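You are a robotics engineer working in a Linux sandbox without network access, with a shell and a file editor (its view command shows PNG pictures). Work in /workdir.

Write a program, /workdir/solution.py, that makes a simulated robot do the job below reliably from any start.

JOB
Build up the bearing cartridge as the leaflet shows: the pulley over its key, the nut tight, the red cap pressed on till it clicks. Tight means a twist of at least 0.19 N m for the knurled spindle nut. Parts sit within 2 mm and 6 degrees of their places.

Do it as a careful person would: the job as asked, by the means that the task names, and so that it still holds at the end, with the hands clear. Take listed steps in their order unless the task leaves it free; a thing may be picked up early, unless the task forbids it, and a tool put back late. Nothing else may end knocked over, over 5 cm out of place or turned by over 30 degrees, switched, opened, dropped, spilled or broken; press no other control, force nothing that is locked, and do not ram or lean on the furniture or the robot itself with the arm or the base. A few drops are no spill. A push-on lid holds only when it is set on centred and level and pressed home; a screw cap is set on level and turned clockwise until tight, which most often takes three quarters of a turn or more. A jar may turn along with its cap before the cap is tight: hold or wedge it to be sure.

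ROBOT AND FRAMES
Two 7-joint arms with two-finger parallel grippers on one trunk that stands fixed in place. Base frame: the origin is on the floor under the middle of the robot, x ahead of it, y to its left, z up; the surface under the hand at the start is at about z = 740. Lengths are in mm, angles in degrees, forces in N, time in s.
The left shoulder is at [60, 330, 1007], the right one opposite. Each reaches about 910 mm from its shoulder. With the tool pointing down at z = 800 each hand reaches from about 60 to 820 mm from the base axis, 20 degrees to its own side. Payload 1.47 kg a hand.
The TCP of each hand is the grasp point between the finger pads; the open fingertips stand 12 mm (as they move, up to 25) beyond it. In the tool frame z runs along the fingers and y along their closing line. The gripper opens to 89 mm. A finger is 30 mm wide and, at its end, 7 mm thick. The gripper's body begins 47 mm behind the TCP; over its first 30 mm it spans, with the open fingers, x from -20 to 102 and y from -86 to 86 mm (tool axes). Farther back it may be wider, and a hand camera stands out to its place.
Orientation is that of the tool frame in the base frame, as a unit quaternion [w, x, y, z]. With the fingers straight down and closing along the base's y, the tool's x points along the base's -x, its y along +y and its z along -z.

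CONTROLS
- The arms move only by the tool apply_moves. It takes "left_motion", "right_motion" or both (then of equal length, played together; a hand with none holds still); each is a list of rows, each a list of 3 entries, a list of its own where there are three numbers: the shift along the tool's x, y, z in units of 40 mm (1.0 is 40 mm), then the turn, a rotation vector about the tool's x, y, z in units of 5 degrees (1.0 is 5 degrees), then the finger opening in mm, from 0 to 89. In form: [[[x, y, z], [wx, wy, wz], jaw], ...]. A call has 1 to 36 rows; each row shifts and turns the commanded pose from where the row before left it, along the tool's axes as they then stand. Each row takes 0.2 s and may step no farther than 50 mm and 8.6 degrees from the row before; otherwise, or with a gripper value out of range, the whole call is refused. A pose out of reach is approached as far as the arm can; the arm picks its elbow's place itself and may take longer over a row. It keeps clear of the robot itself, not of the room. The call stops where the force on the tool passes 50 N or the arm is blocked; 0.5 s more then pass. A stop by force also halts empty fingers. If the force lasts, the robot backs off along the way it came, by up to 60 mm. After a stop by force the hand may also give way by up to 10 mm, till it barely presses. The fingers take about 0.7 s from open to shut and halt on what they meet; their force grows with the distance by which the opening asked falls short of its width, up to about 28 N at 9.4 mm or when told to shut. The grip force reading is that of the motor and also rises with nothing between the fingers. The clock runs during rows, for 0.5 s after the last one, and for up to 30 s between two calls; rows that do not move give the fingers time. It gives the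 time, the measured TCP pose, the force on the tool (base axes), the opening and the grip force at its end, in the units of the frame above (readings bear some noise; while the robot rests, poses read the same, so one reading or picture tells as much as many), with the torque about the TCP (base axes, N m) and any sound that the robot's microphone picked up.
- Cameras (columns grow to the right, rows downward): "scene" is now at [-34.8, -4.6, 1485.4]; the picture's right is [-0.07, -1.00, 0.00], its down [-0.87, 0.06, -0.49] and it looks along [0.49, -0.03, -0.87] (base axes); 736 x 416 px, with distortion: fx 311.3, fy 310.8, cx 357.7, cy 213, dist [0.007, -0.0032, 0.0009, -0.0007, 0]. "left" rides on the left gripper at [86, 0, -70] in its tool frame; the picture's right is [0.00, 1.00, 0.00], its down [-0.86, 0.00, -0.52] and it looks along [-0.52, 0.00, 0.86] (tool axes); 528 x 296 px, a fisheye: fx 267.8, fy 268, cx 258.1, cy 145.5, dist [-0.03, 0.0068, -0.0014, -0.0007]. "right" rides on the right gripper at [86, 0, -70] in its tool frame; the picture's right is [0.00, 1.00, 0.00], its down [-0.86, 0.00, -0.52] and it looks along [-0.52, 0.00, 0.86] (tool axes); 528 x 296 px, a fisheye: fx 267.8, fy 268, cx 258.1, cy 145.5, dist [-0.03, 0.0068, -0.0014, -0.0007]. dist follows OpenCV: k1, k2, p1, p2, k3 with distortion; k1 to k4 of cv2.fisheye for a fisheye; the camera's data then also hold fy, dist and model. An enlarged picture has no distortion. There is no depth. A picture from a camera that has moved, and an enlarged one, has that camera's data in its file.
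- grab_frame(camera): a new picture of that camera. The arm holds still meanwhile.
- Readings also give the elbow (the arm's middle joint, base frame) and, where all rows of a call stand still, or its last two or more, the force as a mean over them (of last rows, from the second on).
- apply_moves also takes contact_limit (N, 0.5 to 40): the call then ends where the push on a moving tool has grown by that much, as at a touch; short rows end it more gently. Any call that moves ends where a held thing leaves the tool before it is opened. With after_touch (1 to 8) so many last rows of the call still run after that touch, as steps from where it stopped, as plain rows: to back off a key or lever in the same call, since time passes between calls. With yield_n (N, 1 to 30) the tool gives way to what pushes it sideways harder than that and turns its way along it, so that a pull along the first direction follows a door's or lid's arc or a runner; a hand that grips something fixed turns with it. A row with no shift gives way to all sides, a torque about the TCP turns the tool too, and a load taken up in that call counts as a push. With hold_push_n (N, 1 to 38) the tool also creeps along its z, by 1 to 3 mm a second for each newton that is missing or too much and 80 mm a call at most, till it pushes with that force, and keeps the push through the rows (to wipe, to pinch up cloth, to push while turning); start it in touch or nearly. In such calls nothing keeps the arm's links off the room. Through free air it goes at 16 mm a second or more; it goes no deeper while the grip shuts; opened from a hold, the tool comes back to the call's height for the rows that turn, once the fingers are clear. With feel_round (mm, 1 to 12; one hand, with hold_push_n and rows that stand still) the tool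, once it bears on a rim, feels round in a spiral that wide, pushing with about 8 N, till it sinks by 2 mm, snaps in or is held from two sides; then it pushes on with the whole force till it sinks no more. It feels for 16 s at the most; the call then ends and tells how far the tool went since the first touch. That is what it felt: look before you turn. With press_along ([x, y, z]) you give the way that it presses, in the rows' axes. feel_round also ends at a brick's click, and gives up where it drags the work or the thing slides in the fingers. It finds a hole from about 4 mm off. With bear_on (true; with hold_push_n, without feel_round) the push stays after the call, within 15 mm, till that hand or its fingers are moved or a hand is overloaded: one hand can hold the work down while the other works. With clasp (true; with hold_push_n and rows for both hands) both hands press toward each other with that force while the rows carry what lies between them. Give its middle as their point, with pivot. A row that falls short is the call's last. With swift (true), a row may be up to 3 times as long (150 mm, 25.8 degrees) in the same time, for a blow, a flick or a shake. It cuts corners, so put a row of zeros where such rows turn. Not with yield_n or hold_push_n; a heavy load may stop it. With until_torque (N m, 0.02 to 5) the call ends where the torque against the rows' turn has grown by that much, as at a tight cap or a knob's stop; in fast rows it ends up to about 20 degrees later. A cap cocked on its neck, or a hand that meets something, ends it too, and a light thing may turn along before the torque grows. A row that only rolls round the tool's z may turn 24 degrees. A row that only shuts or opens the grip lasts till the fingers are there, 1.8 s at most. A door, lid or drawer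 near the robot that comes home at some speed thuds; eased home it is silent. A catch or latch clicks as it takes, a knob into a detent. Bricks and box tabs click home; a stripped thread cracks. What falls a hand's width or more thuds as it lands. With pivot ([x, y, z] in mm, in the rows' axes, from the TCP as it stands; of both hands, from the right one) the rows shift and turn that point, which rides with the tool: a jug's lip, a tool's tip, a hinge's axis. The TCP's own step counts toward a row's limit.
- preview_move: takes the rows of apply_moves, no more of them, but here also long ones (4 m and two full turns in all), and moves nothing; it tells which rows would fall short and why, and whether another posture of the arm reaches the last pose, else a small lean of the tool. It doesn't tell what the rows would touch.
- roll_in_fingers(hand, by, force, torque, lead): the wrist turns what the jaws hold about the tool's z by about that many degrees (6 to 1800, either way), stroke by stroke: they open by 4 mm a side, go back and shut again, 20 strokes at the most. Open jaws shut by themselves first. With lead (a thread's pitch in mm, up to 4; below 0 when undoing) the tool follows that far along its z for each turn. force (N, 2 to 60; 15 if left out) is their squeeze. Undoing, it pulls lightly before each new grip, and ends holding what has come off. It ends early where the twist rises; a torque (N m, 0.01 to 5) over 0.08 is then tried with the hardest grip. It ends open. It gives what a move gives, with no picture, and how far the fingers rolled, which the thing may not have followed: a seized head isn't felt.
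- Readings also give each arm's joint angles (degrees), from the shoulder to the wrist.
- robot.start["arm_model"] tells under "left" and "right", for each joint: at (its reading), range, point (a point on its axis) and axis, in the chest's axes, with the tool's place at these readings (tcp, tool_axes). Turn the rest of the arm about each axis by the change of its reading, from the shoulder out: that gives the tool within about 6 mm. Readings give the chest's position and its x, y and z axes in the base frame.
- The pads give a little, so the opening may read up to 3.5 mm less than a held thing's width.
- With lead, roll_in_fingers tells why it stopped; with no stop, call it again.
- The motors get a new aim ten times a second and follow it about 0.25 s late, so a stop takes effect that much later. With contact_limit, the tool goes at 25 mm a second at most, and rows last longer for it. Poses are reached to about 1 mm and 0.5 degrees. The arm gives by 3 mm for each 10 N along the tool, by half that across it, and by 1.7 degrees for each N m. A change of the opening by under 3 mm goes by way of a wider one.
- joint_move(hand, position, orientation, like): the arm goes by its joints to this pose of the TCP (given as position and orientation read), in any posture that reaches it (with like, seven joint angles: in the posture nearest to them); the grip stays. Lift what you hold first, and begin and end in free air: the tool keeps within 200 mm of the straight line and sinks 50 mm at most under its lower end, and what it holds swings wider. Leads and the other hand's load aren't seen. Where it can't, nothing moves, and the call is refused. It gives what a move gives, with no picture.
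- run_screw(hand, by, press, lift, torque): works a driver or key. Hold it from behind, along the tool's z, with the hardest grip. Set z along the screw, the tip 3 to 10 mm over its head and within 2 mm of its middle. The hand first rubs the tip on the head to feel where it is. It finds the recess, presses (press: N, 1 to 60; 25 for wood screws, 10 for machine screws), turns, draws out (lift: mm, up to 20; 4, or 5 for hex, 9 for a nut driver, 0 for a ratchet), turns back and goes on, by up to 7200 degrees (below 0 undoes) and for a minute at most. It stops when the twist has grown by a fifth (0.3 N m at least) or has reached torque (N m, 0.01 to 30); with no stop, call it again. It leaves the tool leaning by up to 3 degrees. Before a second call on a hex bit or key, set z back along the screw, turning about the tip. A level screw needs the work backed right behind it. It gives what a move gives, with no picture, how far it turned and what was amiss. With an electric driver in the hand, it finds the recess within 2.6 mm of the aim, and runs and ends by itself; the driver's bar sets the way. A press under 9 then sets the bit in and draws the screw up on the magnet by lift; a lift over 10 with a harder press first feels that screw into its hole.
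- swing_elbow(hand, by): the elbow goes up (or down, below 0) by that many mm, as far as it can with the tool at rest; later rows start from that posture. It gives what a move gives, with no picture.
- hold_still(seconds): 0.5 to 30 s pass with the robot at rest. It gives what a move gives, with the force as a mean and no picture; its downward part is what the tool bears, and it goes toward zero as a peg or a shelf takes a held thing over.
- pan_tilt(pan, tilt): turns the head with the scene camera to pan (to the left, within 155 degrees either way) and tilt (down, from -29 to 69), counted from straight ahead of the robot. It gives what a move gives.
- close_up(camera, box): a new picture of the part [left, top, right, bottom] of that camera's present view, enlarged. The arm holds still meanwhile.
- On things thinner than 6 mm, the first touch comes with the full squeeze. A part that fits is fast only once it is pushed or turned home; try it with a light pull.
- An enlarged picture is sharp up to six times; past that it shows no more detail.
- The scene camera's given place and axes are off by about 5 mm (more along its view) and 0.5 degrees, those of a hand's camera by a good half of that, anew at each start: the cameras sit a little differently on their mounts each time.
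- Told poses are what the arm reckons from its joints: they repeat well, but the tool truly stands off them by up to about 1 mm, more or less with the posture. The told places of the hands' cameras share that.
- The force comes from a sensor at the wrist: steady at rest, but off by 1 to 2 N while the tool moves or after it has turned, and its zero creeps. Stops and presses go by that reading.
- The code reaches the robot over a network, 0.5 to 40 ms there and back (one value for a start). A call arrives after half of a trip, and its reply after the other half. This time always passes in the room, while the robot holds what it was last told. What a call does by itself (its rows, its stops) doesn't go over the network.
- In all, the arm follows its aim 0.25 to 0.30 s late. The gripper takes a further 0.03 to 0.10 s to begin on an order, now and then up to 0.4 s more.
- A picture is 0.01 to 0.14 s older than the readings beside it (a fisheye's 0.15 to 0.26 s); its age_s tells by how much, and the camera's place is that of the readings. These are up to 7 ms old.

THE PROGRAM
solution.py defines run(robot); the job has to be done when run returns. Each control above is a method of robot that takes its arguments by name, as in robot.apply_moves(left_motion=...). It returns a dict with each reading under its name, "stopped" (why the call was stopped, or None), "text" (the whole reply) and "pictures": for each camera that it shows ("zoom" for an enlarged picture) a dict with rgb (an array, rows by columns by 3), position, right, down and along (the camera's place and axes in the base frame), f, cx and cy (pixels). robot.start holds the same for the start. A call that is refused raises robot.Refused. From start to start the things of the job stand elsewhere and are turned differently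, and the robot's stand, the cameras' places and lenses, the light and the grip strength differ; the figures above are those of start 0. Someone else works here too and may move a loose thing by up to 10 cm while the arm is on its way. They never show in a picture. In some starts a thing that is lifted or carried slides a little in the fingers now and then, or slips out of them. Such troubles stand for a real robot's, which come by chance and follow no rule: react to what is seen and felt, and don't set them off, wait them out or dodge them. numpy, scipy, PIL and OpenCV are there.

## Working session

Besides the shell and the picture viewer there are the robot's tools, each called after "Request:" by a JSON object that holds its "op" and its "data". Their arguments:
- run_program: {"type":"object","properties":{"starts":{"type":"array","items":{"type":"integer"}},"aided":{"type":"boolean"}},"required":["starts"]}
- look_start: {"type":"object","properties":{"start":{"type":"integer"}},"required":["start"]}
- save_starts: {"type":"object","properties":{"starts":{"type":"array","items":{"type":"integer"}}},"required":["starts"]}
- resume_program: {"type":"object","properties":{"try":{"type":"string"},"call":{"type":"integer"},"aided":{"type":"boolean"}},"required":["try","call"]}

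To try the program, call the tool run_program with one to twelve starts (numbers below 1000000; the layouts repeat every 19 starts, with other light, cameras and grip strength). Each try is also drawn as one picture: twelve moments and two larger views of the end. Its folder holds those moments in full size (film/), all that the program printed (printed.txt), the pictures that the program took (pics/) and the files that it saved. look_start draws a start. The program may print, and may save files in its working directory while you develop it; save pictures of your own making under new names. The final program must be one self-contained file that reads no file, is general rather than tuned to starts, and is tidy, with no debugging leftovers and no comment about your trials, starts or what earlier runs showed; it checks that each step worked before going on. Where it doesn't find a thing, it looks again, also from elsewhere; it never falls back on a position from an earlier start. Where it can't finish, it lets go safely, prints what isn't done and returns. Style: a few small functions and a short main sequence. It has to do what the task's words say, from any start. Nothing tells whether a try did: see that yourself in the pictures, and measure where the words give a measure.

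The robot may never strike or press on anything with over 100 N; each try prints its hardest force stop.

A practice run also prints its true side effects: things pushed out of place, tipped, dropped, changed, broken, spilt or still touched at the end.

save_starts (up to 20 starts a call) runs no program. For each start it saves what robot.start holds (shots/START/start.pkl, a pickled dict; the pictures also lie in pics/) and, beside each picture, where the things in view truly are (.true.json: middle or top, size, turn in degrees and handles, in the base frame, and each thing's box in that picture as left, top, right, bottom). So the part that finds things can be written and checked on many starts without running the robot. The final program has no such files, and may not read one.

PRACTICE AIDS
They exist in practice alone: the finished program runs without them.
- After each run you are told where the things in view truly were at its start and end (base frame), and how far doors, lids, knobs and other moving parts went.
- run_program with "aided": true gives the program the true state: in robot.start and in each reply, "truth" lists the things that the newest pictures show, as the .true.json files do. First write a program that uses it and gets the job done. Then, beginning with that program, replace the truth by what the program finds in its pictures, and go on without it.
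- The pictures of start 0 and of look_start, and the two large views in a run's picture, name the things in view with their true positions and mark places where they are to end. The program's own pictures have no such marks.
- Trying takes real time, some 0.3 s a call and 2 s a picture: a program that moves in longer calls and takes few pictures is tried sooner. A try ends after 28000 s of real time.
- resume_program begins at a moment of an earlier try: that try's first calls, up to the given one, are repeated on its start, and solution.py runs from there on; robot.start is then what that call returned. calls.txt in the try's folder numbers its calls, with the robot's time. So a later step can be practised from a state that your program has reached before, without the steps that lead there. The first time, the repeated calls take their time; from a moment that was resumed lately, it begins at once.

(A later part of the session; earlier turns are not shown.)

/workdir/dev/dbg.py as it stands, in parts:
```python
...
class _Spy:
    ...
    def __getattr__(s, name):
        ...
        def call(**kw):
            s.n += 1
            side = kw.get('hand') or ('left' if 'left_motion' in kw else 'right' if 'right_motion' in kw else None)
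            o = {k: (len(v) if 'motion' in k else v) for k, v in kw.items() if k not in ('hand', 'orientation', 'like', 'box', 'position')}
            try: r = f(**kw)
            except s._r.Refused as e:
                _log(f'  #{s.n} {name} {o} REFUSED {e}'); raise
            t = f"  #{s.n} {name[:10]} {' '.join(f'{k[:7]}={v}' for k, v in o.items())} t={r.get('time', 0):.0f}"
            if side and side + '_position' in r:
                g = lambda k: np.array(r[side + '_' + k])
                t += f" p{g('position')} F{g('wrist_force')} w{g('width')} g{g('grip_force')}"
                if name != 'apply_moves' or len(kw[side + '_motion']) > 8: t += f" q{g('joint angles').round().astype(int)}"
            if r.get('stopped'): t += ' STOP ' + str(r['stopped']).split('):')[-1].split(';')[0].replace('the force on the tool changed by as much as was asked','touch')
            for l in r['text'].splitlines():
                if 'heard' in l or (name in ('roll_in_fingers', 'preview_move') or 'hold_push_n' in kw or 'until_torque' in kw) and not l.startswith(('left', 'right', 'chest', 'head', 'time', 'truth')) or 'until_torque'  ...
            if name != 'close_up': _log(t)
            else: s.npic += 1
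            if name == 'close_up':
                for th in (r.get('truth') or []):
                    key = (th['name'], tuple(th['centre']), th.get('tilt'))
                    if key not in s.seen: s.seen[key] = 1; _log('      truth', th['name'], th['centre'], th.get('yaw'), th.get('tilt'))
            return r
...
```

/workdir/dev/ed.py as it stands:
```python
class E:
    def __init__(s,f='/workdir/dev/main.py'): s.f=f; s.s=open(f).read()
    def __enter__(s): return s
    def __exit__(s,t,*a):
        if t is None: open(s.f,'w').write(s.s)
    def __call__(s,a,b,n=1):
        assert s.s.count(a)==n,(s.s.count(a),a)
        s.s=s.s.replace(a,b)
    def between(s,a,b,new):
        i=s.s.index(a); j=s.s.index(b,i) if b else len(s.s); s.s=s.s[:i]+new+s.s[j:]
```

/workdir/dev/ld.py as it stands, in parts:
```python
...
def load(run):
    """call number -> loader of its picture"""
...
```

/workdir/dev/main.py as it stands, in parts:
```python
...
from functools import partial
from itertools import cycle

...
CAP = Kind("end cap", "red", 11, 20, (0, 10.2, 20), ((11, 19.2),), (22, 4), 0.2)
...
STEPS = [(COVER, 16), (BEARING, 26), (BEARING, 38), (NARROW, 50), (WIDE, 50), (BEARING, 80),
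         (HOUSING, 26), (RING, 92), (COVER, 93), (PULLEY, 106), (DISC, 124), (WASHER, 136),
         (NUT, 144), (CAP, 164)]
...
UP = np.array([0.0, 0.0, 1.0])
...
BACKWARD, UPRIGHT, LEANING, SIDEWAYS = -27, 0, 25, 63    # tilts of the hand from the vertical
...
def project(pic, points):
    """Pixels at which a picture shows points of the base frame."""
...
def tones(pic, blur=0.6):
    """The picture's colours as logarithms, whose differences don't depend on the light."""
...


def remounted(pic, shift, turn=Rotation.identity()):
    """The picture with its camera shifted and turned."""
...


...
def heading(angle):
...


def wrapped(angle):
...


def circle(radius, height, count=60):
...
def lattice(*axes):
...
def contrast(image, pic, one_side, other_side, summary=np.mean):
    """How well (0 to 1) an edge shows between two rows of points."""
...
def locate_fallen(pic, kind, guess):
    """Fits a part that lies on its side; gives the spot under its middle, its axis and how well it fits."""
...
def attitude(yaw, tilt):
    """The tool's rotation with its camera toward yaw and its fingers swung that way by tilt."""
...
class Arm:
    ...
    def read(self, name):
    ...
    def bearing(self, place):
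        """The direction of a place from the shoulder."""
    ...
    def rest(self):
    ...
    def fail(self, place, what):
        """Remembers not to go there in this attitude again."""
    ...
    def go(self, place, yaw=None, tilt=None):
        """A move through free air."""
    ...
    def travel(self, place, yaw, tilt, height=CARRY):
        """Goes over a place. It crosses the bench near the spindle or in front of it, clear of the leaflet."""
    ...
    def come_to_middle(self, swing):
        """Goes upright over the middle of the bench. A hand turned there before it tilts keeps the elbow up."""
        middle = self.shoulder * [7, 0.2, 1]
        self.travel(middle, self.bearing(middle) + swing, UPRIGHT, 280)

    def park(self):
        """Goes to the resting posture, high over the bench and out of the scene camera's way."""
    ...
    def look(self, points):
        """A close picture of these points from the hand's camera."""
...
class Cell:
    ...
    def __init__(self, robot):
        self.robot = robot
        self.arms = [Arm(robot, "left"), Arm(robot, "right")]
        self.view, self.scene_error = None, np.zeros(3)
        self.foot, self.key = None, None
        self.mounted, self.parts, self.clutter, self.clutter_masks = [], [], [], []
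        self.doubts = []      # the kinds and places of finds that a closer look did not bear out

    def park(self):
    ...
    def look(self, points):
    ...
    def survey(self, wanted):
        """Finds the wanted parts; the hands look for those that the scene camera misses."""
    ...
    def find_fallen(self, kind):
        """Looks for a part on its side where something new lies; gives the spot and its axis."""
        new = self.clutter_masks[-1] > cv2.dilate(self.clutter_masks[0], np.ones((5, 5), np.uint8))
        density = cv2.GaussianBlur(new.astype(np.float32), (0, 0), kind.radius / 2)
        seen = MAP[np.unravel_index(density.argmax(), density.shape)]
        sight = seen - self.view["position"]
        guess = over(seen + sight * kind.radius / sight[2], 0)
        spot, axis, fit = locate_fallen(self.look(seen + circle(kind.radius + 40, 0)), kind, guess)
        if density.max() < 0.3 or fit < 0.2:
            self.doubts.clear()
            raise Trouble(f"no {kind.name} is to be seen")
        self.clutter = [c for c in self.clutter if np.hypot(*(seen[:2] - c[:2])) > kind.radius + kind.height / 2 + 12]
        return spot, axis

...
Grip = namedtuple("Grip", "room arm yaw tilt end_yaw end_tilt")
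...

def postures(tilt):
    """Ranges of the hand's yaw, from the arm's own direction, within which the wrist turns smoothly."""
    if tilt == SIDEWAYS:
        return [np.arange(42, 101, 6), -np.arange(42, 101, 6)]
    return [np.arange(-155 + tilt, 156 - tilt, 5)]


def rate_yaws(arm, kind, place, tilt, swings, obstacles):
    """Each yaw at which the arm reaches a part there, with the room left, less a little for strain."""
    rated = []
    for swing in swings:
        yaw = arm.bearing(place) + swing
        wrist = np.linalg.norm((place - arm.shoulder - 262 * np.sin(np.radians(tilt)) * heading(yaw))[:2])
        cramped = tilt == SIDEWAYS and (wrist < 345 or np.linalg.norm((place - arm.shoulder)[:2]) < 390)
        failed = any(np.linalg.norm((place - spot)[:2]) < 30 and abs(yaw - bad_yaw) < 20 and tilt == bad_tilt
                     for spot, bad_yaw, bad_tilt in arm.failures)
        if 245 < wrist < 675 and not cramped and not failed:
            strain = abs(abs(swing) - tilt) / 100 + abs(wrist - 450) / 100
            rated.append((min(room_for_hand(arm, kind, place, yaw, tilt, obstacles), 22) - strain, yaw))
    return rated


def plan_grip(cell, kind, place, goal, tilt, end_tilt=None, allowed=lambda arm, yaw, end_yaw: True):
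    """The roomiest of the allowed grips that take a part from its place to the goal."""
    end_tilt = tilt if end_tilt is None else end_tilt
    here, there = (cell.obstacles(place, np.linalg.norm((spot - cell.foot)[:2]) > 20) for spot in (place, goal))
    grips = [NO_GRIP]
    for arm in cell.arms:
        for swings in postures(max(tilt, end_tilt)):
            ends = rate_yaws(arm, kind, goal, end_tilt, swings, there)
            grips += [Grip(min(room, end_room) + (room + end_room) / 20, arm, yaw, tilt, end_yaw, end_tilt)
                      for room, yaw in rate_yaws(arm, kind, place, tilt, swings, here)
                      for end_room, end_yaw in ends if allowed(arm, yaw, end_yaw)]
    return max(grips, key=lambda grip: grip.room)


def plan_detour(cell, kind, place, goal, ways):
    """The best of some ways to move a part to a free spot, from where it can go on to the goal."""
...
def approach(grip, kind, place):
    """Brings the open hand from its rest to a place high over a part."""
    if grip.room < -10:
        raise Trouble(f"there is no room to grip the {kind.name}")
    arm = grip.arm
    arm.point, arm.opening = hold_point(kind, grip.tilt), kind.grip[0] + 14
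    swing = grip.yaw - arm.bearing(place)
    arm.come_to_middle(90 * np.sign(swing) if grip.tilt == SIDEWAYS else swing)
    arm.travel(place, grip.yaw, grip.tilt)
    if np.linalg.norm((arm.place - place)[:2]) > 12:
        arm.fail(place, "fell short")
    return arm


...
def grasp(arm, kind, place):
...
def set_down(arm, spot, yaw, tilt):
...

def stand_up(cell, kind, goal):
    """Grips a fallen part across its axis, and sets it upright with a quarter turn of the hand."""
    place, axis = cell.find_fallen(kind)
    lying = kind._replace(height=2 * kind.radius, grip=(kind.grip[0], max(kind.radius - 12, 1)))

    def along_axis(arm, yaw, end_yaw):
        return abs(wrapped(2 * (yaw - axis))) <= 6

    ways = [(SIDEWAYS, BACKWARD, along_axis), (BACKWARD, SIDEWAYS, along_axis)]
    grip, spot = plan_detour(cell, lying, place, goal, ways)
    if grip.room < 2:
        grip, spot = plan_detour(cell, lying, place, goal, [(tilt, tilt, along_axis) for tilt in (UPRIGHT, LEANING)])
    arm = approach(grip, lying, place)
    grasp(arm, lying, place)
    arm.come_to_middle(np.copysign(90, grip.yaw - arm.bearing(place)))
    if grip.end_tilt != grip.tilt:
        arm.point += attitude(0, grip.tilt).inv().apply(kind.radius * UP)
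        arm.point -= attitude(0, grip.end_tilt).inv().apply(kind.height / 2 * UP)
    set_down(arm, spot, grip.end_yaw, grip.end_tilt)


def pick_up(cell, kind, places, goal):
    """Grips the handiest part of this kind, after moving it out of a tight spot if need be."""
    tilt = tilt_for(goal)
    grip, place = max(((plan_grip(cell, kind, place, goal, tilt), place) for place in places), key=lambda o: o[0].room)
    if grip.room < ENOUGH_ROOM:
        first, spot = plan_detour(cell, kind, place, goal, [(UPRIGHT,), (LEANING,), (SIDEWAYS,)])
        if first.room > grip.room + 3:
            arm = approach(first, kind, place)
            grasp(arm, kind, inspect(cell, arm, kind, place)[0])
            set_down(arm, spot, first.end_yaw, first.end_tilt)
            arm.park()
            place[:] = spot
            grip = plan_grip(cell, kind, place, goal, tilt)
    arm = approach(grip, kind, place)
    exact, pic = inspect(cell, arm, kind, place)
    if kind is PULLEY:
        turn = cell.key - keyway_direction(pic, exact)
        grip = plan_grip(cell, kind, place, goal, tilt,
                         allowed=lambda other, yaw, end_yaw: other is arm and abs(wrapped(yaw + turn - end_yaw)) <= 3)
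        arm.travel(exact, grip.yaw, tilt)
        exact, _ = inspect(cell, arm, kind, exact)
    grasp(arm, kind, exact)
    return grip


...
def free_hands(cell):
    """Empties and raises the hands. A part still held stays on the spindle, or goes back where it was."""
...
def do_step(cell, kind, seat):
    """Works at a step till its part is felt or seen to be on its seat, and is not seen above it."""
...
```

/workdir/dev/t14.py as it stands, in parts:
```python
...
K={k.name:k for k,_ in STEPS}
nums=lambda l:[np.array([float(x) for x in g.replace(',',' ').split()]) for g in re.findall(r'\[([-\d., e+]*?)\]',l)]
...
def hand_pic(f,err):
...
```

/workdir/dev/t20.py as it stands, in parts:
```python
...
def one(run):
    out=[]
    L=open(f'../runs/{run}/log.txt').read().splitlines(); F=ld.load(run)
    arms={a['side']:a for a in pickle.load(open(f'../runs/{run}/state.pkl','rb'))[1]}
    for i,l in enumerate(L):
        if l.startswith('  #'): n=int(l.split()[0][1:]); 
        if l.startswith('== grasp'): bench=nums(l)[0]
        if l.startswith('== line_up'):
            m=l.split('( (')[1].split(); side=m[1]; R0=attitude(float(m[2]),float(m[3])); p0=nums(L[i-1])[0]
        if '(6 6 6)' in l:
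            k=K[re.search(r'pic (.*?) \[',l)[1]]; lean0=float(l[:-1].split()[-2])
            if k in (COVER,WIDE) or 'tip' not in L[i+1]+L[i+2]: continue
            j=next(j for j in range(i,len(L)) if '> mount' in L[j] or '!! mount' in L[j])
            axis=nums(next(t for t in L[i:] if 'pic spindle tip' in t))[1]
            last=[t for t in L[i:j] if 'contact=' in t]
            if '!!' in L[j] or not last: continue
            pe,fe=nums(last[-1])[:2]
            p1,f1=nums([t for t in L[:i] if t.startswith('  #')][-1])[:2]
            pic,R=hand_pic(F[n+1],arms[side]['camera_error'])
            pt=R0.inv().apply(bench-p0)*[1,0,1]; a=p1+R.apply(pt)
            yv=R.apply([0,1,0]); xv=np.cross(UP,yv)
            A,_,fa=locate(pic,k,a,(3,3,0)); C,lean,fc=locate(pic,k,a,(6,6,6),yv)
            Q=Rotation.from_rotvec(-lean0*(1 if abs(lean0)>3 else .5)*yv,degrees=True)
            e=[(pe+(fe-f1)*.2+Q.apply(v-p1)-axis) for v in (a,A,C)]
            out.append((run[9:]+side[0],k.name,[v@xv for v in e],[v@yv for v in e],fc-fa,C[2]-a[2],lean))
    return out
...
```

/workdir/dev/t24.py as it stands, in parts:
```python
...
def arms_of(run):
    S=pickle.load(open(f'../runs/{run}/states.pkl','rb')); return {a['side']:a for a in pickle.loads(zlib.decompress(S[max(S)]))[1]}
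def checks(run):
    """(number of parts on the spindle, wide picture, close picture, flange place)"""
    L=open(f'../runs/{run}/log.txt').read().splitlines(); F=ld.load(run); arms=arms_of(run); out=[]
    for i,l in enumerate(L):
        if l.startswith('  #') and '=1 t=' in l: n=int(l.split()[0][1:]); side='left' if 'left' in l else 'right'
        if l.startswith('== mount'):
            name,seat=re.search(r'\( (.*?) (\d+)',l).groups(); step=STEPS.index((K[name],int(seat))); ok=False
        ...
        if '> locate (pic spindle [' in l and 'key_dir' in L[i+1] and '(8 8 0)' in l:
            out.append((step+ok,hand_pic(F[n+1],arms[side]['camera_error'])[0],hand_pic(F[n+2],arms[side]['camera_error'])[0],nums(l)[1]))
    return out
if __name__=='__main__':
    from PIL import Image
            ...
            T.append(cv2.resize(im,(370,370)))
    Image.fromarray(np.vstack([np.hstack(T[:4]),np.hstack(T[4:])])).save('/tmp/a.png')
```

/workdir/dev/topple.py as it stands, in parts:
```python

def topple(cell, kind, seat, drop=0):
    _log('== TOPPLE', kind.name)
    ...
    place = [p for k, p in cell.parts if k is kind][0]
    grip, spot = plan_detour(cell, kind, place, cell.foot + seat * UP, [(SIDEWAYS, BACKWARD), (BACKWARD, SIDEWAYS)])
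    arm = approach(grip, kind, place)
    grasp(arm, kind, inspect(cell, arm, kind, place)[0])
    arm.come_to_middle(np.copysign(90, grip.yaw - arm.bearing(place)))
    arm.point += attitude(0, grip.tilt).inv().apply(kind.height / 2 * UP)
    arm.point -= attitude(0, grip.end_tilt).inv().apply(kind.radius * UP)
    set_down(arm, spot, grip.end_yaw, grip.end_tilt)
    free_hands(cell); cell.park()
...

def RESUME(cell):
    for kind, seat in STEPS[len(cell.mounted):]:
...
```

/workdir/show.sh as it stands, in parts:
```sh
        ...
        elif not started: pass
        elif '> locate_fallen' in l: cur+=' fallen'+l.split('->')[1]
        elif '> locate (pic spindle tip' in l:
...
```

```bash
cd /workdir/dev && python3 - <<'EOF'
from ed import E
with E() as rep:
    rep('from itertools import cycle','from itertools import cycle, product')
    rep.between('def postures(tilt):','def rate_yaws','''def swings(tilt, sense):
    """The hand's yaws, from the arm's own direction, between which the wrist turns smoothly."""
    return sense * np.arange(42, 101, 6) if tilt == SIDEWAYS else np.arange(abs(tilt) - 155, 156 - abs(tilt), 5)


''')
    rep('def rate_yaws(arm, kind, place, tilt, swings, obstacles):','def rate_yaws(arm, kind, place, tilt, sense, obstacles):')
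    rep('    for swing in swings:','    for swing in swings(tilt, sense):')
    rep.between('''    for arm in cell.arms:
        for swings in postures''','    return max(grips','''    for arm, sense in product(cell.arms, (1, -1) if SIDEWAYS in (tilt, end_tilt) else (1,)):
        ends = rate_yaws(arm, kind, goal, end_tilt, sense, there)
        grips += [Grip(min(room, end_room) + (room + end_room) / 20, arm, yaw, tilt, end_yaw, end_tilt)
                  for room, yaw in rate_yaws(arm, kind, place, tilt, sense, here)
                  for end_room, end_yaw in ends if allowed(arm, yaw, end_yaw)]
''')
    rep('''        """Goes upright over the middle of the bench. A hand turned there before it tilts keeps the elbow up."""
        middle = self.shoulder * [7, 0.2, 1]
        self.travel(middle, self.bearing(middle) + swing, UPRIGHT, 280)
''','''        """Goes upright over the middle of the bench."""
        middle = self.shoulder * [7, 0.2, 1]
        self.travel(middle, self.bearing(middle) + swing, UPRIGHT, 280)

    def reach_out(self, place, yaw, tilt):
        """Goes over a place by way of the middle. A hand turned there before it tilts keeps the elbow up."""
        swing = yaw - self.bearing(place)
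        self.come_to_middle(90 * np.sign(swing) if tilt == SIDEWAYS else swing)
        self.travel(place, yaw, tilt)
        if np.linalg.norm((self.place - place)[:2]) > 12:
            self.fail(place, "fell short")
''')
    rep('''    swing = grip.yaw - arm.bearing(place)
    arm.come_to_middle(90 * np.sign(swing) if grip.tilt == SIDEWAYS else swing)
    arm.travel(place, grip.yaw, grip.tilt)
    if np.linalg.norm((arm.place - place)[:2]) > 12:
        arm.fail(place, "fell short")
''','''    arm.reach_out(place, grip.yaw, grip.tilt)
''')
    rep.between('def stand_up(','def pick_up(','''def stand_up(cell, kind, goal):
    """Grips a fallen part across its axis, and sets it upright with a quarter turn of the hand.

    Where there is no room for that, the part is only laid down in a better place.
    """
    place, axis = cell.find_fallen(kind)
    lying = kind._replace(height=2 * kind.radius, grip=(kind.grip[0], max(kind.radius - 12, 1)))

    def along_axis(arm, yaw, end_yaw):
        return abs(wrapped(2 * (yaw - axis))) <= 6 and abs(end_yaw - arm.bearing(place)) > 60

    ways = [(BACKWARD, SIDEWAYS, along_axis), (SIDEWAYS, BACKWARD, along_axis)]
    grip, spot = plan_detour(cell, lying, place, goal, ways)
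    if grip.room < 2:
        grip, spot = plan_detour(cell, lying, place, goal, [(tilt, tilt, along_axis) for tilt in (UPRIGHT, LEANING)])
    arm = approach(grip, lying, place)
    arm.go(place + 70 * UP)
    arm.rest()
    place = locate_fallen(arm.look(place + circle(kind.radius + 40, kind.radius)), kind, place)[0]
    grasp(arm, lying, place)
    arm.come_to_middle(arm.swing)
    if grip.end_tilt != grip.tilt:
        arm.point += attitude(0, grip.tilt).inv().apply(kind.radius * UP)
        arm.point -= attitude(0, grip.end_tilt).inv().apply(kind.height / 2 * UP)
    arm.reach_out(spot, grip.end_yaw, grip.end_tilt)
    set_down(arm, spot, grip.end_yaw, grip.end_tilt)


''')
with E('/workdir/dev/topple.py') as rep:
    rep("    arm.come_to_middle(np.copysign(90, grip.yaw - arm.bearing(place)))\n","    arm.come_to_middle(arm.swing)\n")
    rep("    set_down(arm,","    arm.reach_out(spot, grip.end_yaw, grip.end_tilt)\n    set_down(arm,")
    rep("def RESUME(cell):","""_su = stand_up
def stand_up(cell, kind, goal):
    _TR.append(kind.name + 's')
    if _TR.count(kind.name + 's') > 4: raise RuntimeError('give up')
    return _su(cell, kind, goal)

def RESUME(cell):""")
EOF
grep -n 'postures' *.py | grep -v main_0 | head; python3 mk.py 015_start2 176 topple.py
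```

```text
t23.py:12:    for sw in postures(tilt):
```

Request:
{"op": "resume_program", "data": {"try": "015_start2", "call": 176, "aided": true}}

```text
start 2: the program ran to its end; ended at 2291 s after 1215 calls; force stops 0; side effects: none; picture: runs/020_start2/film.png
truly, at the start (base frame, mm): bearing cover middle [785.0, 334.0, 745.0], turned -172.0 degrees; ball bearing middle [544.0, 150.0, 746.0], turned 110.0 degrees; ball bearing middle [576.0, 454.0, 746.0], turned 18.0 degrees; narrow spacer middle [633.0, -283.0, 755.0], turned 156.0 degrees; wide spacer middle [701.0, 429.0, 755.0], turned 1.0 degrees; ball bearing middle [712.0, -28.0, 746.0], turned -52.0 degrees; spindle housing middle [530.0, -97.0, 773.0], turned -109.0 degrees; brass distance ring middle [644.0, 209.0, 747.0], turned -85.0 degrees; bearing cover middle [759.0, -275.0, 745.0], turned 42.0 degrees; toothed pulley middle [576.0, 307.0, 749.0], turned -70.0 degrees; encoder disc middle [496.0, 73.0, 746.0], turned 16.0 degrees; thrust washer middle [638.0, -118.0, 744.0], turned 48.0 degrees; knurled spindle nut middle [434.0, -177.0, 749.0], turned 91.0 degrees; end cap middle [660.0, 288.0, 750.0], turned 70.0 degrees; blue plug gauge middle [563.0, -367.0, 778.0], turned -84.0 degrees; small ring gauge middle [483.0, -367.0, 748.0], turned -84.0 degrees
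truly, at the end (base frame, mm): bearing cover middle [641.0, 120.0, 838.0], turned 167.0 degrees; ball bearing middle [641.0, 120.0, 784.0], turned 110.0 degrees; ball bearing middle [641.0, 120.0, 772.0], turned -34.0 degrees; wide spacer middle [641.0, 120.0, 805.0], turned -147.0 degrees; ball bearing middle [641.0, 120.0, 826.0], turned -40.0 degrees; spindle housing middle [641.0, 120.0, 799.0], turned 160.0 degrees; brass distance ring middle [641.0, 120.0, 839.0], turned -56.0 degrees; bearing cover middle [641.0, 120.0, 761.0], turned 98.0 degrees; toothed pulley middle [641.0, 120.0, 855.0], turned -90.0 degrees; encoder disc middle [641.0, 120.0, 870.0], turned 27.0 degrees; thrust washer middle [641.0, 120.0, 880.0], turned 71.0 degrees; knurled spindle nut middle [641.0, 120.0, 893.0], turned 47.0 degrees; end cap middle [634.0, 320.0, 750.0], turned 123.0 degrees
With the narrow spacer: the narrow spacer is not where it was seen.
With the narrow spacer: the narrow spacer is not where it was seen.
With the wide spacer: the left arm met something on its way down to the wide spacer.
With the brass ring: the left arm met something on its way down to the brass ring.
With the end cap: the end cap is not where it was seen.
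With the end cap: the end cap is not where it was seen.
e "solution.py", line 1124, in stand_up
    if _TR.count(kind.name + 's') > 4: raise RuntimeError('give up')
                                       ^^^^^^^^^^^^^^^^^^^^^^^^^^^^^
RuntimeError: give up
```

```bash
cd /workdir; python3 - <<'EOF'
import re
cur=None;on=False;last=''
for l in open('runs/020_start2/log.txt'):
    l=re.sub(r' +',' ',l.rstrip())
    if 'TOPPLE ' in l: cur=l.split()[-1]; print(l[9:].upper())
    if 'TOPPLED' in l: on=True
    if '== line_up' in l: on=False
    if l.startswith(' #'): n=l.split()[0]
    if not on: continue
    if 'truth' in l and cur in l: print('  true',l[l.index('['):].replace('.0',''))
    elif 'locate_fallen' in l: print('  fit',n,l.split('->')[1])
    elif '== approach' in l: print('  ',l.split('((')[1].split(')')[0])
    elif l.startswith('!! mount'): print('  ',l[16:50])
    elif 'STOP' in l: print('  ',n,l[l.index(' p['):][:45])
EOF
```

```text
 NARROW SPACER
  true [631, -244, 756] 3 90
   8.69 right -93.03 63 -4.24 63
    the narrow spacer is not where it
   9.87 right -86.78 63 -4.24 63
    the narrow spacer is not where it
  fit #117  ([ 634.1 -248.7 740. ] 95 0.51)
   16.35 right 95.06 -27 -87.06 63
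  fit #122  ([ 631.4 -246. 740. ] 95 0.45)
   #136  p[ 630. -223.5 764.4] F[0.1 0.1 0.2] w31.6 g
  true [631, -241, 755] 115 0
   21.79 left -3.05 63 22.10 63
 WIDE SPACER
  true [672, 398, 763] 138 90
  fit #232  ([670.6 401.1 740. ] 50 0.40)
   21.51 left 48.64 63 -121.48 -27
  fit #237  ([687.7 384. 740. ] 55 0.36)
   #241  p[680.6 375.8 805.3] F[-0.7 0.3 1. ] w60.4 g
    the left arm met something on its
  fit #266  ([670.8 400.2 740. ] 50 0.40)
   21.74 left 51.56 0 -53.48 0
  fit #271  ([671.7 396.6 740. ] 50 0.48)
   #283  p[670.9 400. 775. ] F[-0.1 0.1 -1.5] w45.6 g
  true [672, 399, 763] 36 90
  fit #309  ([670.8 401.4 740. ] 125 0.50)
   21.37 left 123.67 -27 -53.48 63
  fit #314  ([671.7 397.8 740. ] 125 0.43)
   #327  p[661.5 412.3 763.7] F[ 0.6 -0.2 -0.3] w45.6
  true [672, 400, 755] -121 0
   23.74 left -35.27 63 -61.90 63
 SPINDLE HOUSING
  true [470, -80, 769] 8 90
  fit #467  ([469. -82.7 740. ] 100 0.59)
   22.67 right -81.84 -27 -34.69 63
  fit #472  ([469.9 -79.1 740. ] 100 0.47)
   #489  p[460. -71.8 772.5] F[ 0. -0.1 -0.1] w57.6 g
  true [472, -80, 773] 141 0
   23.75 left 2.79 63 22.10 63
 BRASS RING
  true [591, 200, 756] -163 90
  fit #589  ([588.8 200.7 740. ] 110 0.56)
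   16.01 left 108.26 -27 -73.79 63
  fit #594  ([590.6 198.9 740. ] 110 0.55)
   #611  p[585.9 215.5 769.2] F[-0.4 -0.8 1.1] w31.6 
  true [589, 193, 747] -67 0
   21.42 left -74.44 63 -61.90 63
   #636  p[585. 205.2 769.2] F[-0.3 0.1 0.4] w46.0 g0
    the left arm met something on its
   16.97 right -15.22 63 -4.24 63
 SPINDLE NUT
  true [484, -232, 749] 7 0
   24.03 right 12.50 0 22.46 0
   #920  p[ 471.2 -159.6 769.2] F[ 0.1 -0.1 0.1] w37.
   22.13 left -50.05 0 -19.90 0
  true [472, -160, 749] 16 0
 END CAP
  true [637, 317, 751] 136 90
   22.38 left -1.00 0 -19.90 0
    the end cap is not where it was s
   22.38 left -1.00 0 -19.90 0
    the end cap is not where it was s
  fit #1039  ([631.5 316.4 740. ] 135 0.51)
   21.20 left -44.36 -27 58.97 63
  fit #1044  ([636.9 315.5 740. ] 50 0.62)
   #1058  p[619.9 303.1 764.7] F[-0.1 0.1 0.3] w19.6 g
  true [629, 320, 751] 59 90
  fit #1084  ([626.5 322.2 740. ] 145 0.62)
   16.05 left -33.79 -27 -61.03 63
  fit #1089  ([631.9 316.8 740. ] 60 0.54)
   #1101  p[621.9 336.6 764.6] F[0.2 0.1 0.2] w22.0 g2
  true [635, 320, 750] 19 0
  fit #1127  ([633.4 320.4 740. ] 115 0.54)
   21.82 left 116.04 -27 -61.03 63
  fit #1132  ([633.4 321.3 740. ] 20 0.56)
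   #1146  p[622. 337.1 764.4] F[-0.1 -0.2 0.7] w21.6 g
  true [631, 317, 751] -151 90
  fit #1172  ([630.1 319.2 740. ] 120 0.63)
   21.91 left 120.91 -27 58.97 63
  fit #1177  ([628.3 320.1 740. ] 25 0.58)
   #1189  p[621.2 304.1 764.9] F[ 0. -0.1 -0.1] w22.0 
  true [634, 320, 750] 123 0
```

```bash
cd /workdir/dev && cat ld.py; cat > t26.py <<'EOF'
from t24 import *
def fallen(run):
    L=open(f'../runs/{run}/log.txt').read().splitlines(); F=ld.load(run); arms=arms_of(run); out=[]; T={}
    S=pickle.load(open(f'../runs/{run}/states.pkl','rb')); se=pickle.loads(zlib.decompress(S[max(S)]))[0]['scene_error']
    for i,l in enumerate(L):
        if l.startswith('  #'): n=int(l.split()[0][1:])
        if l.startswith('== approach'): side=l.split('((')[1].split()[1]
        if ' truth ' in l: T[l.split('[')[0].split()[-1]]=(nums(l)[0],*map(float,l.split(']')[1].replace('None','0').split()))
        if '> locate_fallen' in l:
            k=K[re.search(r'pic (.*?) \[',l)[1]]; scene='find_fallen' in L[i+1]
            pic=remounted(ld.pic(F[n+1]),se) if scene else hand_pic(F[n+1],arms[side]['camera_error'])[0]
            out.append((k,pic,nums(l)[0],T[k.name.split()[-1]],scene))
    return out
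if __name__=='__main__':
    from PIL import Image
    R=fallen('020_start2'); T=[]
    for k,pic,g,t,scene in R[-8:]+R[2:4]:
        u,v=project(pic,t[0]); r=22*pic['f']/np.linalg.norm(t[0]-pic['position'])*(k.radius/11)**.7
        T.append(cv2.resize(cv2.getRectSubPix(np.ascontiguousarray(pic['rgb']),(int(2*r),int(2*r)),(u,v)),(280,280))); print(int(2*r),end=' ')
    Image.fromarray(np.vstack([np.hstack(T[::2]),np.hstack(T[1::2])])).save('/tmp/a.png')
EOF
python3 t26.py
```

```text
import json, glob, numpy as np
from PIL import Image
def load(run):
    """call number -> loader of its picture"""
    files=sorted(glob.glob(f'/workdir/runs/{run}/pics/*.json'),key=lambda f:int(f.split('/')[-1].split('_')[0]))[3:]
    calls=[int(l.split()[0]) for l in open(f'/workdir/runs/{run}/calls.txt') if l.split()[3] in('close_up','grab_frame')]
    return dict(zip(calls,files))
def pic(f):
    d=json.load(open(f)); d={k:(np.array(v) if isinstance(v,list) else v) for k,v in d.items()}
    d['rgb']=np.array(Image.open(f[:-4]+'png').convert('RGB')); return dTraceback (most recent call last):
  File "/workdir/dev/t26.py", line 16, in <module>
    R=fallen('020_start2'); T=[]
  File "/workdir/dev/t26.py", line 11, in fallen
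    pic=remounted(ld.pic(F[n+1]),se) if scene else hand_pic(F[n+1],arms[side]['camera_error'])[0]
                         ~^^^^^
KeyError: 118
```

View /tmp/a.png

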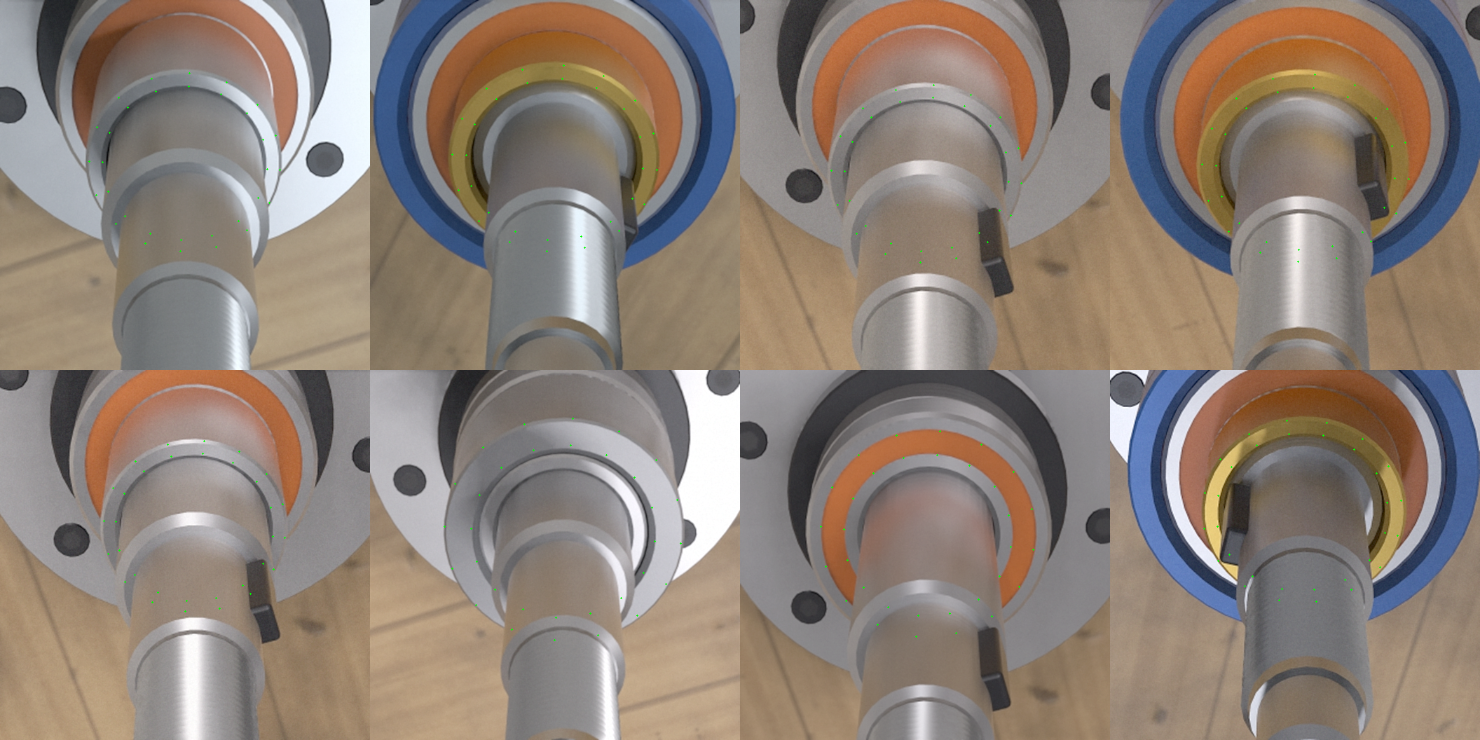

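```bash
cd /workdir/dev && head -3 ../runs/020_start2/calls.txt | cut -c1-80; tail -1 ../runs/020_start2/calls.txt | cut -c1-80; ls ../runs/020_start2/pics | head -8; ls ../runs/020_start2/pics/*.json | wc -l; grep -c 'close_up\|grab_frame' ../runs/020_start2/calls.txt
```

```text
1 3.5 s joint_move
2 7.2 s joint_move
3 8.2 s pan_tilt
1391 2291.3 s joint_move
1006_zoom.json
1006_zoom.png
1009_zoom.json
1009_zoom.png
1010_zoom.json
1010_zoom.png
1011_zoom.json
1011_zoom.png
315
360
```

```bash
cd /workdir/dev && sed -i 's/return dict(zip(calls,files))/return dict(zip(calls[::-1],files[::-1]))/' ld.py && sed -i 's/def fallen(run):/def fallen(run,off=176):/; s/F\[n+1\]/F[n+1+off]/g' t26.py && python3 t26.py
```

```text
183 201 184 201 183 196 184 195 296 265 
```

View /tmp/a.png

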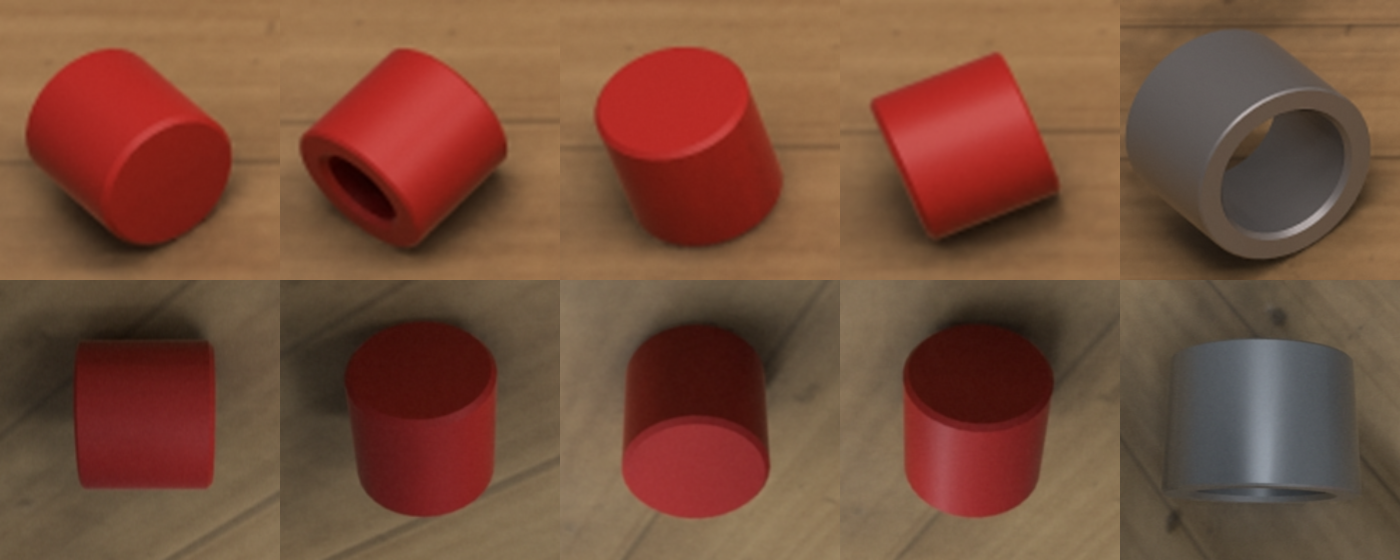

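```bash
cd /workdir/dev && python3 - <<'EOF'
from ed import E
with E() as rep:
    rep.between('def locate_fallen(','# ---------------------------------------------------------------- the bench from','''def locate_fallen(pic, kind, guess, reach):
    """Fits a part that lies on its side; gives the spot under its middle, its axis and how well it fits."""
    def outline(axis, grow):
        frame = attitude(axis, 90)
        view = frame.inv().apply(guess + kind.radius * UP - pic["position"])
        rim, half = circle(kind.radius + grow, 0, 32), (kind.height / 2 + grow) * np.sign(view[2]) * UP
        flank = (kind.radius + 0.2 + grow) * np.cross(UP, view) / np.linalg.norm(view[:2])
        lines = [side * flank + share * half for side in (-1, 1) for share in np.linspace(-0.9, 0.9, 12)]
        bore = circle(max(kind.face[0] - 0.6, 0) - grow, 0, 24) - half
        return kind.radius * UP + frame.apply(np.vstack([rim - half, rim[rim @ view < 0] + half, bore, lines]))

    def fit_along(axis):
        spot = guess
        for span, gap in ((reach, 0.8), (1.2, 0.2)):
            steps = np.arange(-span, span + gap / 2, gap)
            spots = spot + lattice(steps, steps, 0).reshape(-1, 1, 3)
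            fits = contrast(tones(pic, 0.7 + gap), pic, *(spots + outline(axis, grow - 0.2) for grow in (-gap, gap)))
            spot = spots[fits.argmax(), 0]
        return spot, axis, fits.max()

    return max(map(fit_along, range(0, 180, 5)), key=lambda result: result[2])


''')
EOF
cat > t27.py <<'EOF'
from t26 import *
import time
for k,pic,g,t,scene in fallen('020_start2'):
    t0=time.time(); s,a,f=locate_fallen(pic,k,g,18 if scene else 10)
    print(k.name,'S' if scene else 'H',(s-t[0])[:2],wrapped(2*(a-t[1]-90))/2,t[2],f'{f:.2f} {time.time()-t0:.1f}s')
EOF
python3 t27.py
```

```text
narrow spacer S [ 3.1 -4.6] 2.0 90.0 0.31 0.7s
narrow spacer H [ 0.3 -0.7] 2.0 90.0 0.27 0.4s
wide spacer S [-1.7  2.3] 2.0 90.0 0.25 0.7s
wide spacer H [-0.8 -1.5] 2.0 90.0 0.20 0.4s
wide spacer S [-1.5  2. ] 2.0 90.0 0.24 0.8s
wide spacer H [ 0.  -1.6] 2.0 90.0 0.31 0.4s
wide spacer S [-1.9  2.1] -1.0 90.0 0.29 0.7s
wide spacer H [-0.2 -1. ] -1.0 90.0 0.28 0.3s
spindle housing S [-1.  -2.3] 2.0 90.0 0.35 0.7s
spindle housing H [-0.6  0.7] 2.0 90.0 0.25 0.3s
brass ring S [-2.   0.2] -2.0 90.0 0.36 0.6s
brass ring H [-0.8 -1.3] -2.0 90.0 0.39 0.3s
end cap S [-1.4  1.3] -1.0 90.0 0.34 0.7s
end cap H [-0.3 -1.8] 4.0 90.0 0.39 0.4s
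end cap S [-1.7  1.8] 1.0 90.0 0.42 0.8s
end cap H [-0.5 -0.2] 1.0 90.0 0.32 0.4s
end cap S [-2.4  0.8] -84.0 0.0 0.31 0.8s
end cap H [ 0.8 -0.8] -74.0 0.0 0.35 0.4s
end cap S [-1.3  1.9] 1.0 90.0 0.46 0.7s
end cap H [-3.1  3. ] 86.0 90.0 0.35 0.4s
```

```bash
cd /workdir/dev && python3 - <<'EOF'
from ed import E
with E() as rep:
    rep('def locate_fallen(pic, kind, guess, reach):','def locate_fallen(pic, kind, guess, reach=18, axes=range(0, 180, 5)):')
    rep('map(fit_along, range(0, 180, 5))','map(fit_along, axes)')
    rep('''        if density.max() < 0.3 or fit < 0.2:
            self.doubts.clear()
''','''        self.doubts.clear()
        if density.max() < 0.3 or fit < 0.15:
''')
    rep('''    place = locate_fallen(arm.look(place + circle(kind.radius + 40, kind.radius)), kind, place)[0]
''','''    pic = arm.look(place + circle(kind.radius + 40, kind.radius))
    place = locate_fallen(pic, kind, place, 10, [axis])[0]
    top = place + kind.radius * UP + kind.height / 2 * np.sign(grip.end_tilt - grip.tilt) * heading(grip.yaw)
    if kind is CAP and grip.end_tilt != grip.tilt and contrast(tones(pic, 2), pic, [top], [top + 8.5 * UP]) > 0.4:
        arm.fail(place, "would set the cap down with its bore up")
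''')
with E('/workdir/dev/topple.py') as rep:
    rep("def topple(cell, kind, seat, drop=0):","def topple(cell, kind, seat, allowed=lambda *a: True):")
    rep("[(SIDEWAYS, BACKWARD), (BACKWARD, SIDEWAYS)]","[(SIDEWAYS, BACKWARD, allowed), (BACKWARD, SIDEWAYS, allowed)]")
    rep.between("def RESUME(cell):",None,'''def RESUME(cell):
    kind, seat = STEPS[-1]
    for target in (-60, 80, 10):
        topple(cell, kind, seat, lambda arm, yaw, end_yaw: abs(end_yaw - target) < 20)
        for _ in range(3):
            cell.survey([])
            try: stand_up(cell, kind, cell.foot + seat * UP); ok = True
            except Trouble as t: print(t); ok = False
            free_hands(cell); cell.park(); _TR.clear()
            if ok: break
    topple(cell, kind, seat)
    do_step(cell, kind, seat)
''')
EOF
grep -n -A1 'TOPPLE end' ../runs/020_start2/log.txt | cut -c1-80
```

```text
1213:== TOPPLE end cap
1214-== survey 1 after call 957 
```

```bash
cd /workdir/dev && python3 - <<'EOF'
from ed import E
with E('/workdir/dev/topple.py') as rep:
    rep("cell.survey([])","cell.survey([k for k, _ in STEPS[3:-1]])")
    rep("(-60, 80, 10)","(-60, 80, 10, -110, 45)")
    rep("    topple(cell, kind, seat)\n    do_step(cell, kind, seat)\n","    cell.survey([k for k, _ in STEPS[3:]])\n")
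EOF
python3 mk.py 015_start2 176 topple.py
```

```text
(no output)
```

Request:
{"op": "resume_program", "data": {"try": "015_start2", "call": 176, "aided": true}}

```text
start 2: the program ran to its end; ended at 677 s after 214 calls; force stops 0; side effects: none; picture: runs/021_start2/film.png
truly, at the start (base frame, mm): bearing cover middle [785.0, 334.0, 745.0], turned -172.0 degrees; ball bearing middle [544.0, 150.0, 746.0], turned 110.0 degrees; ball bearing middle [576.0, 454.0, 746.0], turned 18.0 degrees; narrow spacer middle [633.0, -283.0, 755.0], turned 156.0 degrees; wide spacer middle [701.0, 429.0, 755.0], turned 1.0 degrees; ball bearing middle [712.0, -28.0, 746.0], turned -52.0 degrees; spindle housing middle [530.0, -97.0, 773.0], turned -109.0 degrees; brass distance ring middle [644.0, 209.0, 747.0], turned -85.0 degrees; bearing cover middle [759.0, -275.0, 745.0], turned 42.0 degrees; toothed pulley middle [576.0, 307.0, 749.0], turned -70.0 degrees; encoder disc middle [496.0, 73.0, 746.0], turned 16.0 degrees; thrust washer middle [638.0, -118.0, 744.0], turned 48.0 degrees; knurled spindle nut middle [434.0, -177.0, 749.0], turned 91.0 degrees; end cap middle [660.0, 288.0, 750.0], turned 70.0 degrees; blue plug gauge middle [563.0, -367.0, 778.0], turned -84.0 degrees; small ring gauge middle [483.0, -367.0, 748.0], turned -84.0 degrees
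truly, at the end (base frame, mm): bearing cover middle [785.0, 334.0, 745.0], turned -172.0 degrees; ball bearing middle [641.0, 120.0, 784.0], turned 111.0 degrees; ball bearing middle [641.0, 120.0, 772.0], turned -34.0 degrees; narrow spacer middle [633.0, -283.0, 755.0], turned 156.0 degrees; wide spacer middle [701.0, 429.0, 755.0], turned 1.0 degrees; ball bearing middle [712.0, -28.0, 746.0], turned -52.0 degrees; spindle housing middle [530.0, -97.0, 773.0], turned -109.0 degrees; brass distance ring middle [644.0, 209.0, 747.0], turned -85.0 degrees; bearing cover middle [641.0, 120.0, 761.0], turned 99.0 degrees; toothed pulley middle [576.0, 307.0, 749.0], turned -70.0 degrees; encoder disc middle [496.0, 73.0, 746.0], turned 16.0 degrees; thrust washer middle [638.0, -118.0, 744.0], turned 48.0 degrees; knurled spindle nut middle [434.0, -177.0, 749.0], turned 91.0 degrees; end cap middle [593.0, 238.0, 751.0], turned -144.0 degrees; upright spindle middle [641.0, 120.0, 828.0], turned -90.0 degrees; leaflet middle [891.0, 52.0, 873.0], turned -82.0 degrees
the left arm would set the cap down with its bore up
the left arm would set the cap down with its bore up
     ~~~~~~~^^^^^^^^^^^^^^^^^^^^^^^^
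  File "solution.py", line 765, in inspect
    raise Trouble(f"the {kind.name} is not where it was seen")
<run_path>.Trouble: the end cap is not where it was seen
```

```bash
cd /workdir; cat > dev/su.py <<'EOF'
import re,sys
cur=None;on=False;last=''
for l in open(f'/workdir/runs/{sys.argv[1]}/log.txt'):
    l=re.sub(r' +',' ',l.rstrip())
    if 'TOPPLE ' in l: cur=l.split()[-1]; print(l[9:].upper())
    if 'TOPPLED' in l: on=True
    if '== line_up' in l: on=False
    if l.startswith(' #'): n=l.split()[0]
    if not on: continue
    if 'truth' in l and cur in l: print('  true',l[l.index('['):].replace('.0',''))
    elif 'locate_fallen' in l: print('  fit',n,l.split('->')[1])
    elif '== approach' in l: print('  ',l.split('((')[1].split(')')[0])
    elif l.startswith('!! '): print('  ',l[3:70])
EOF
python3 dev/su.py 021_start2
```

```text
 END CAP
  true [710, 278, 751] -136 90
  fit #29  ([710.2 279.5 740. ] 135 0.35)
   21.09 left -46.45 63 122.59 -27
  fit #38  ([709.4 277.3 740. ] 135 0.34)
 END CAP
  true [711, 282, 750] -44 0
   16.20 left 37.96 63 97.30 -27
  true [672, 280, 751] 7 90
  fit #89  ([671.6 281.6 740. ] 100 0.38)
   14.72 left -77.52 -27 -82.70 63
  fit #98  ([671.6 279.4 740. ] 100 0.32)
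   stand_up TROUBLE the left arm would set the cap down with its bore 
  fit #103  ([671.4 281.6 740. ] 100 0.38)
   14.72 left 102.47 -27 -82.70 63
  fit #112  ([671.6 279.2 740. ] 100 0.33)
 END CAP
  true [673, 282, 750] -158 0
   18.30 left -132.30 -27 28.21 63
  true [595, 212, 751] 117 90
  fit #163  ([593.6 212. 740. ] 25 0.29)
   12.08 left 24.53 -27 -73.79 63
  fit #172  ([598.8 212.2 740. ] 25 0.31)
   stand_up TROUBLE the left arm would set the cap down with its bore 
  fit #177  ([593.6 212.1 740. ] 25 0.29)
   14.54 left 22.54 0 125.35 0
  fit #186  ([596.4 211.7 740. ] 25 0.35)
 END CAP
  true [593, 238, 751] -144 90
   12.15 left 72.15 -27 -106.42 63
```

```bash
cd /workdir/dev && python3 mk.py; nproc
```

```text
2
```

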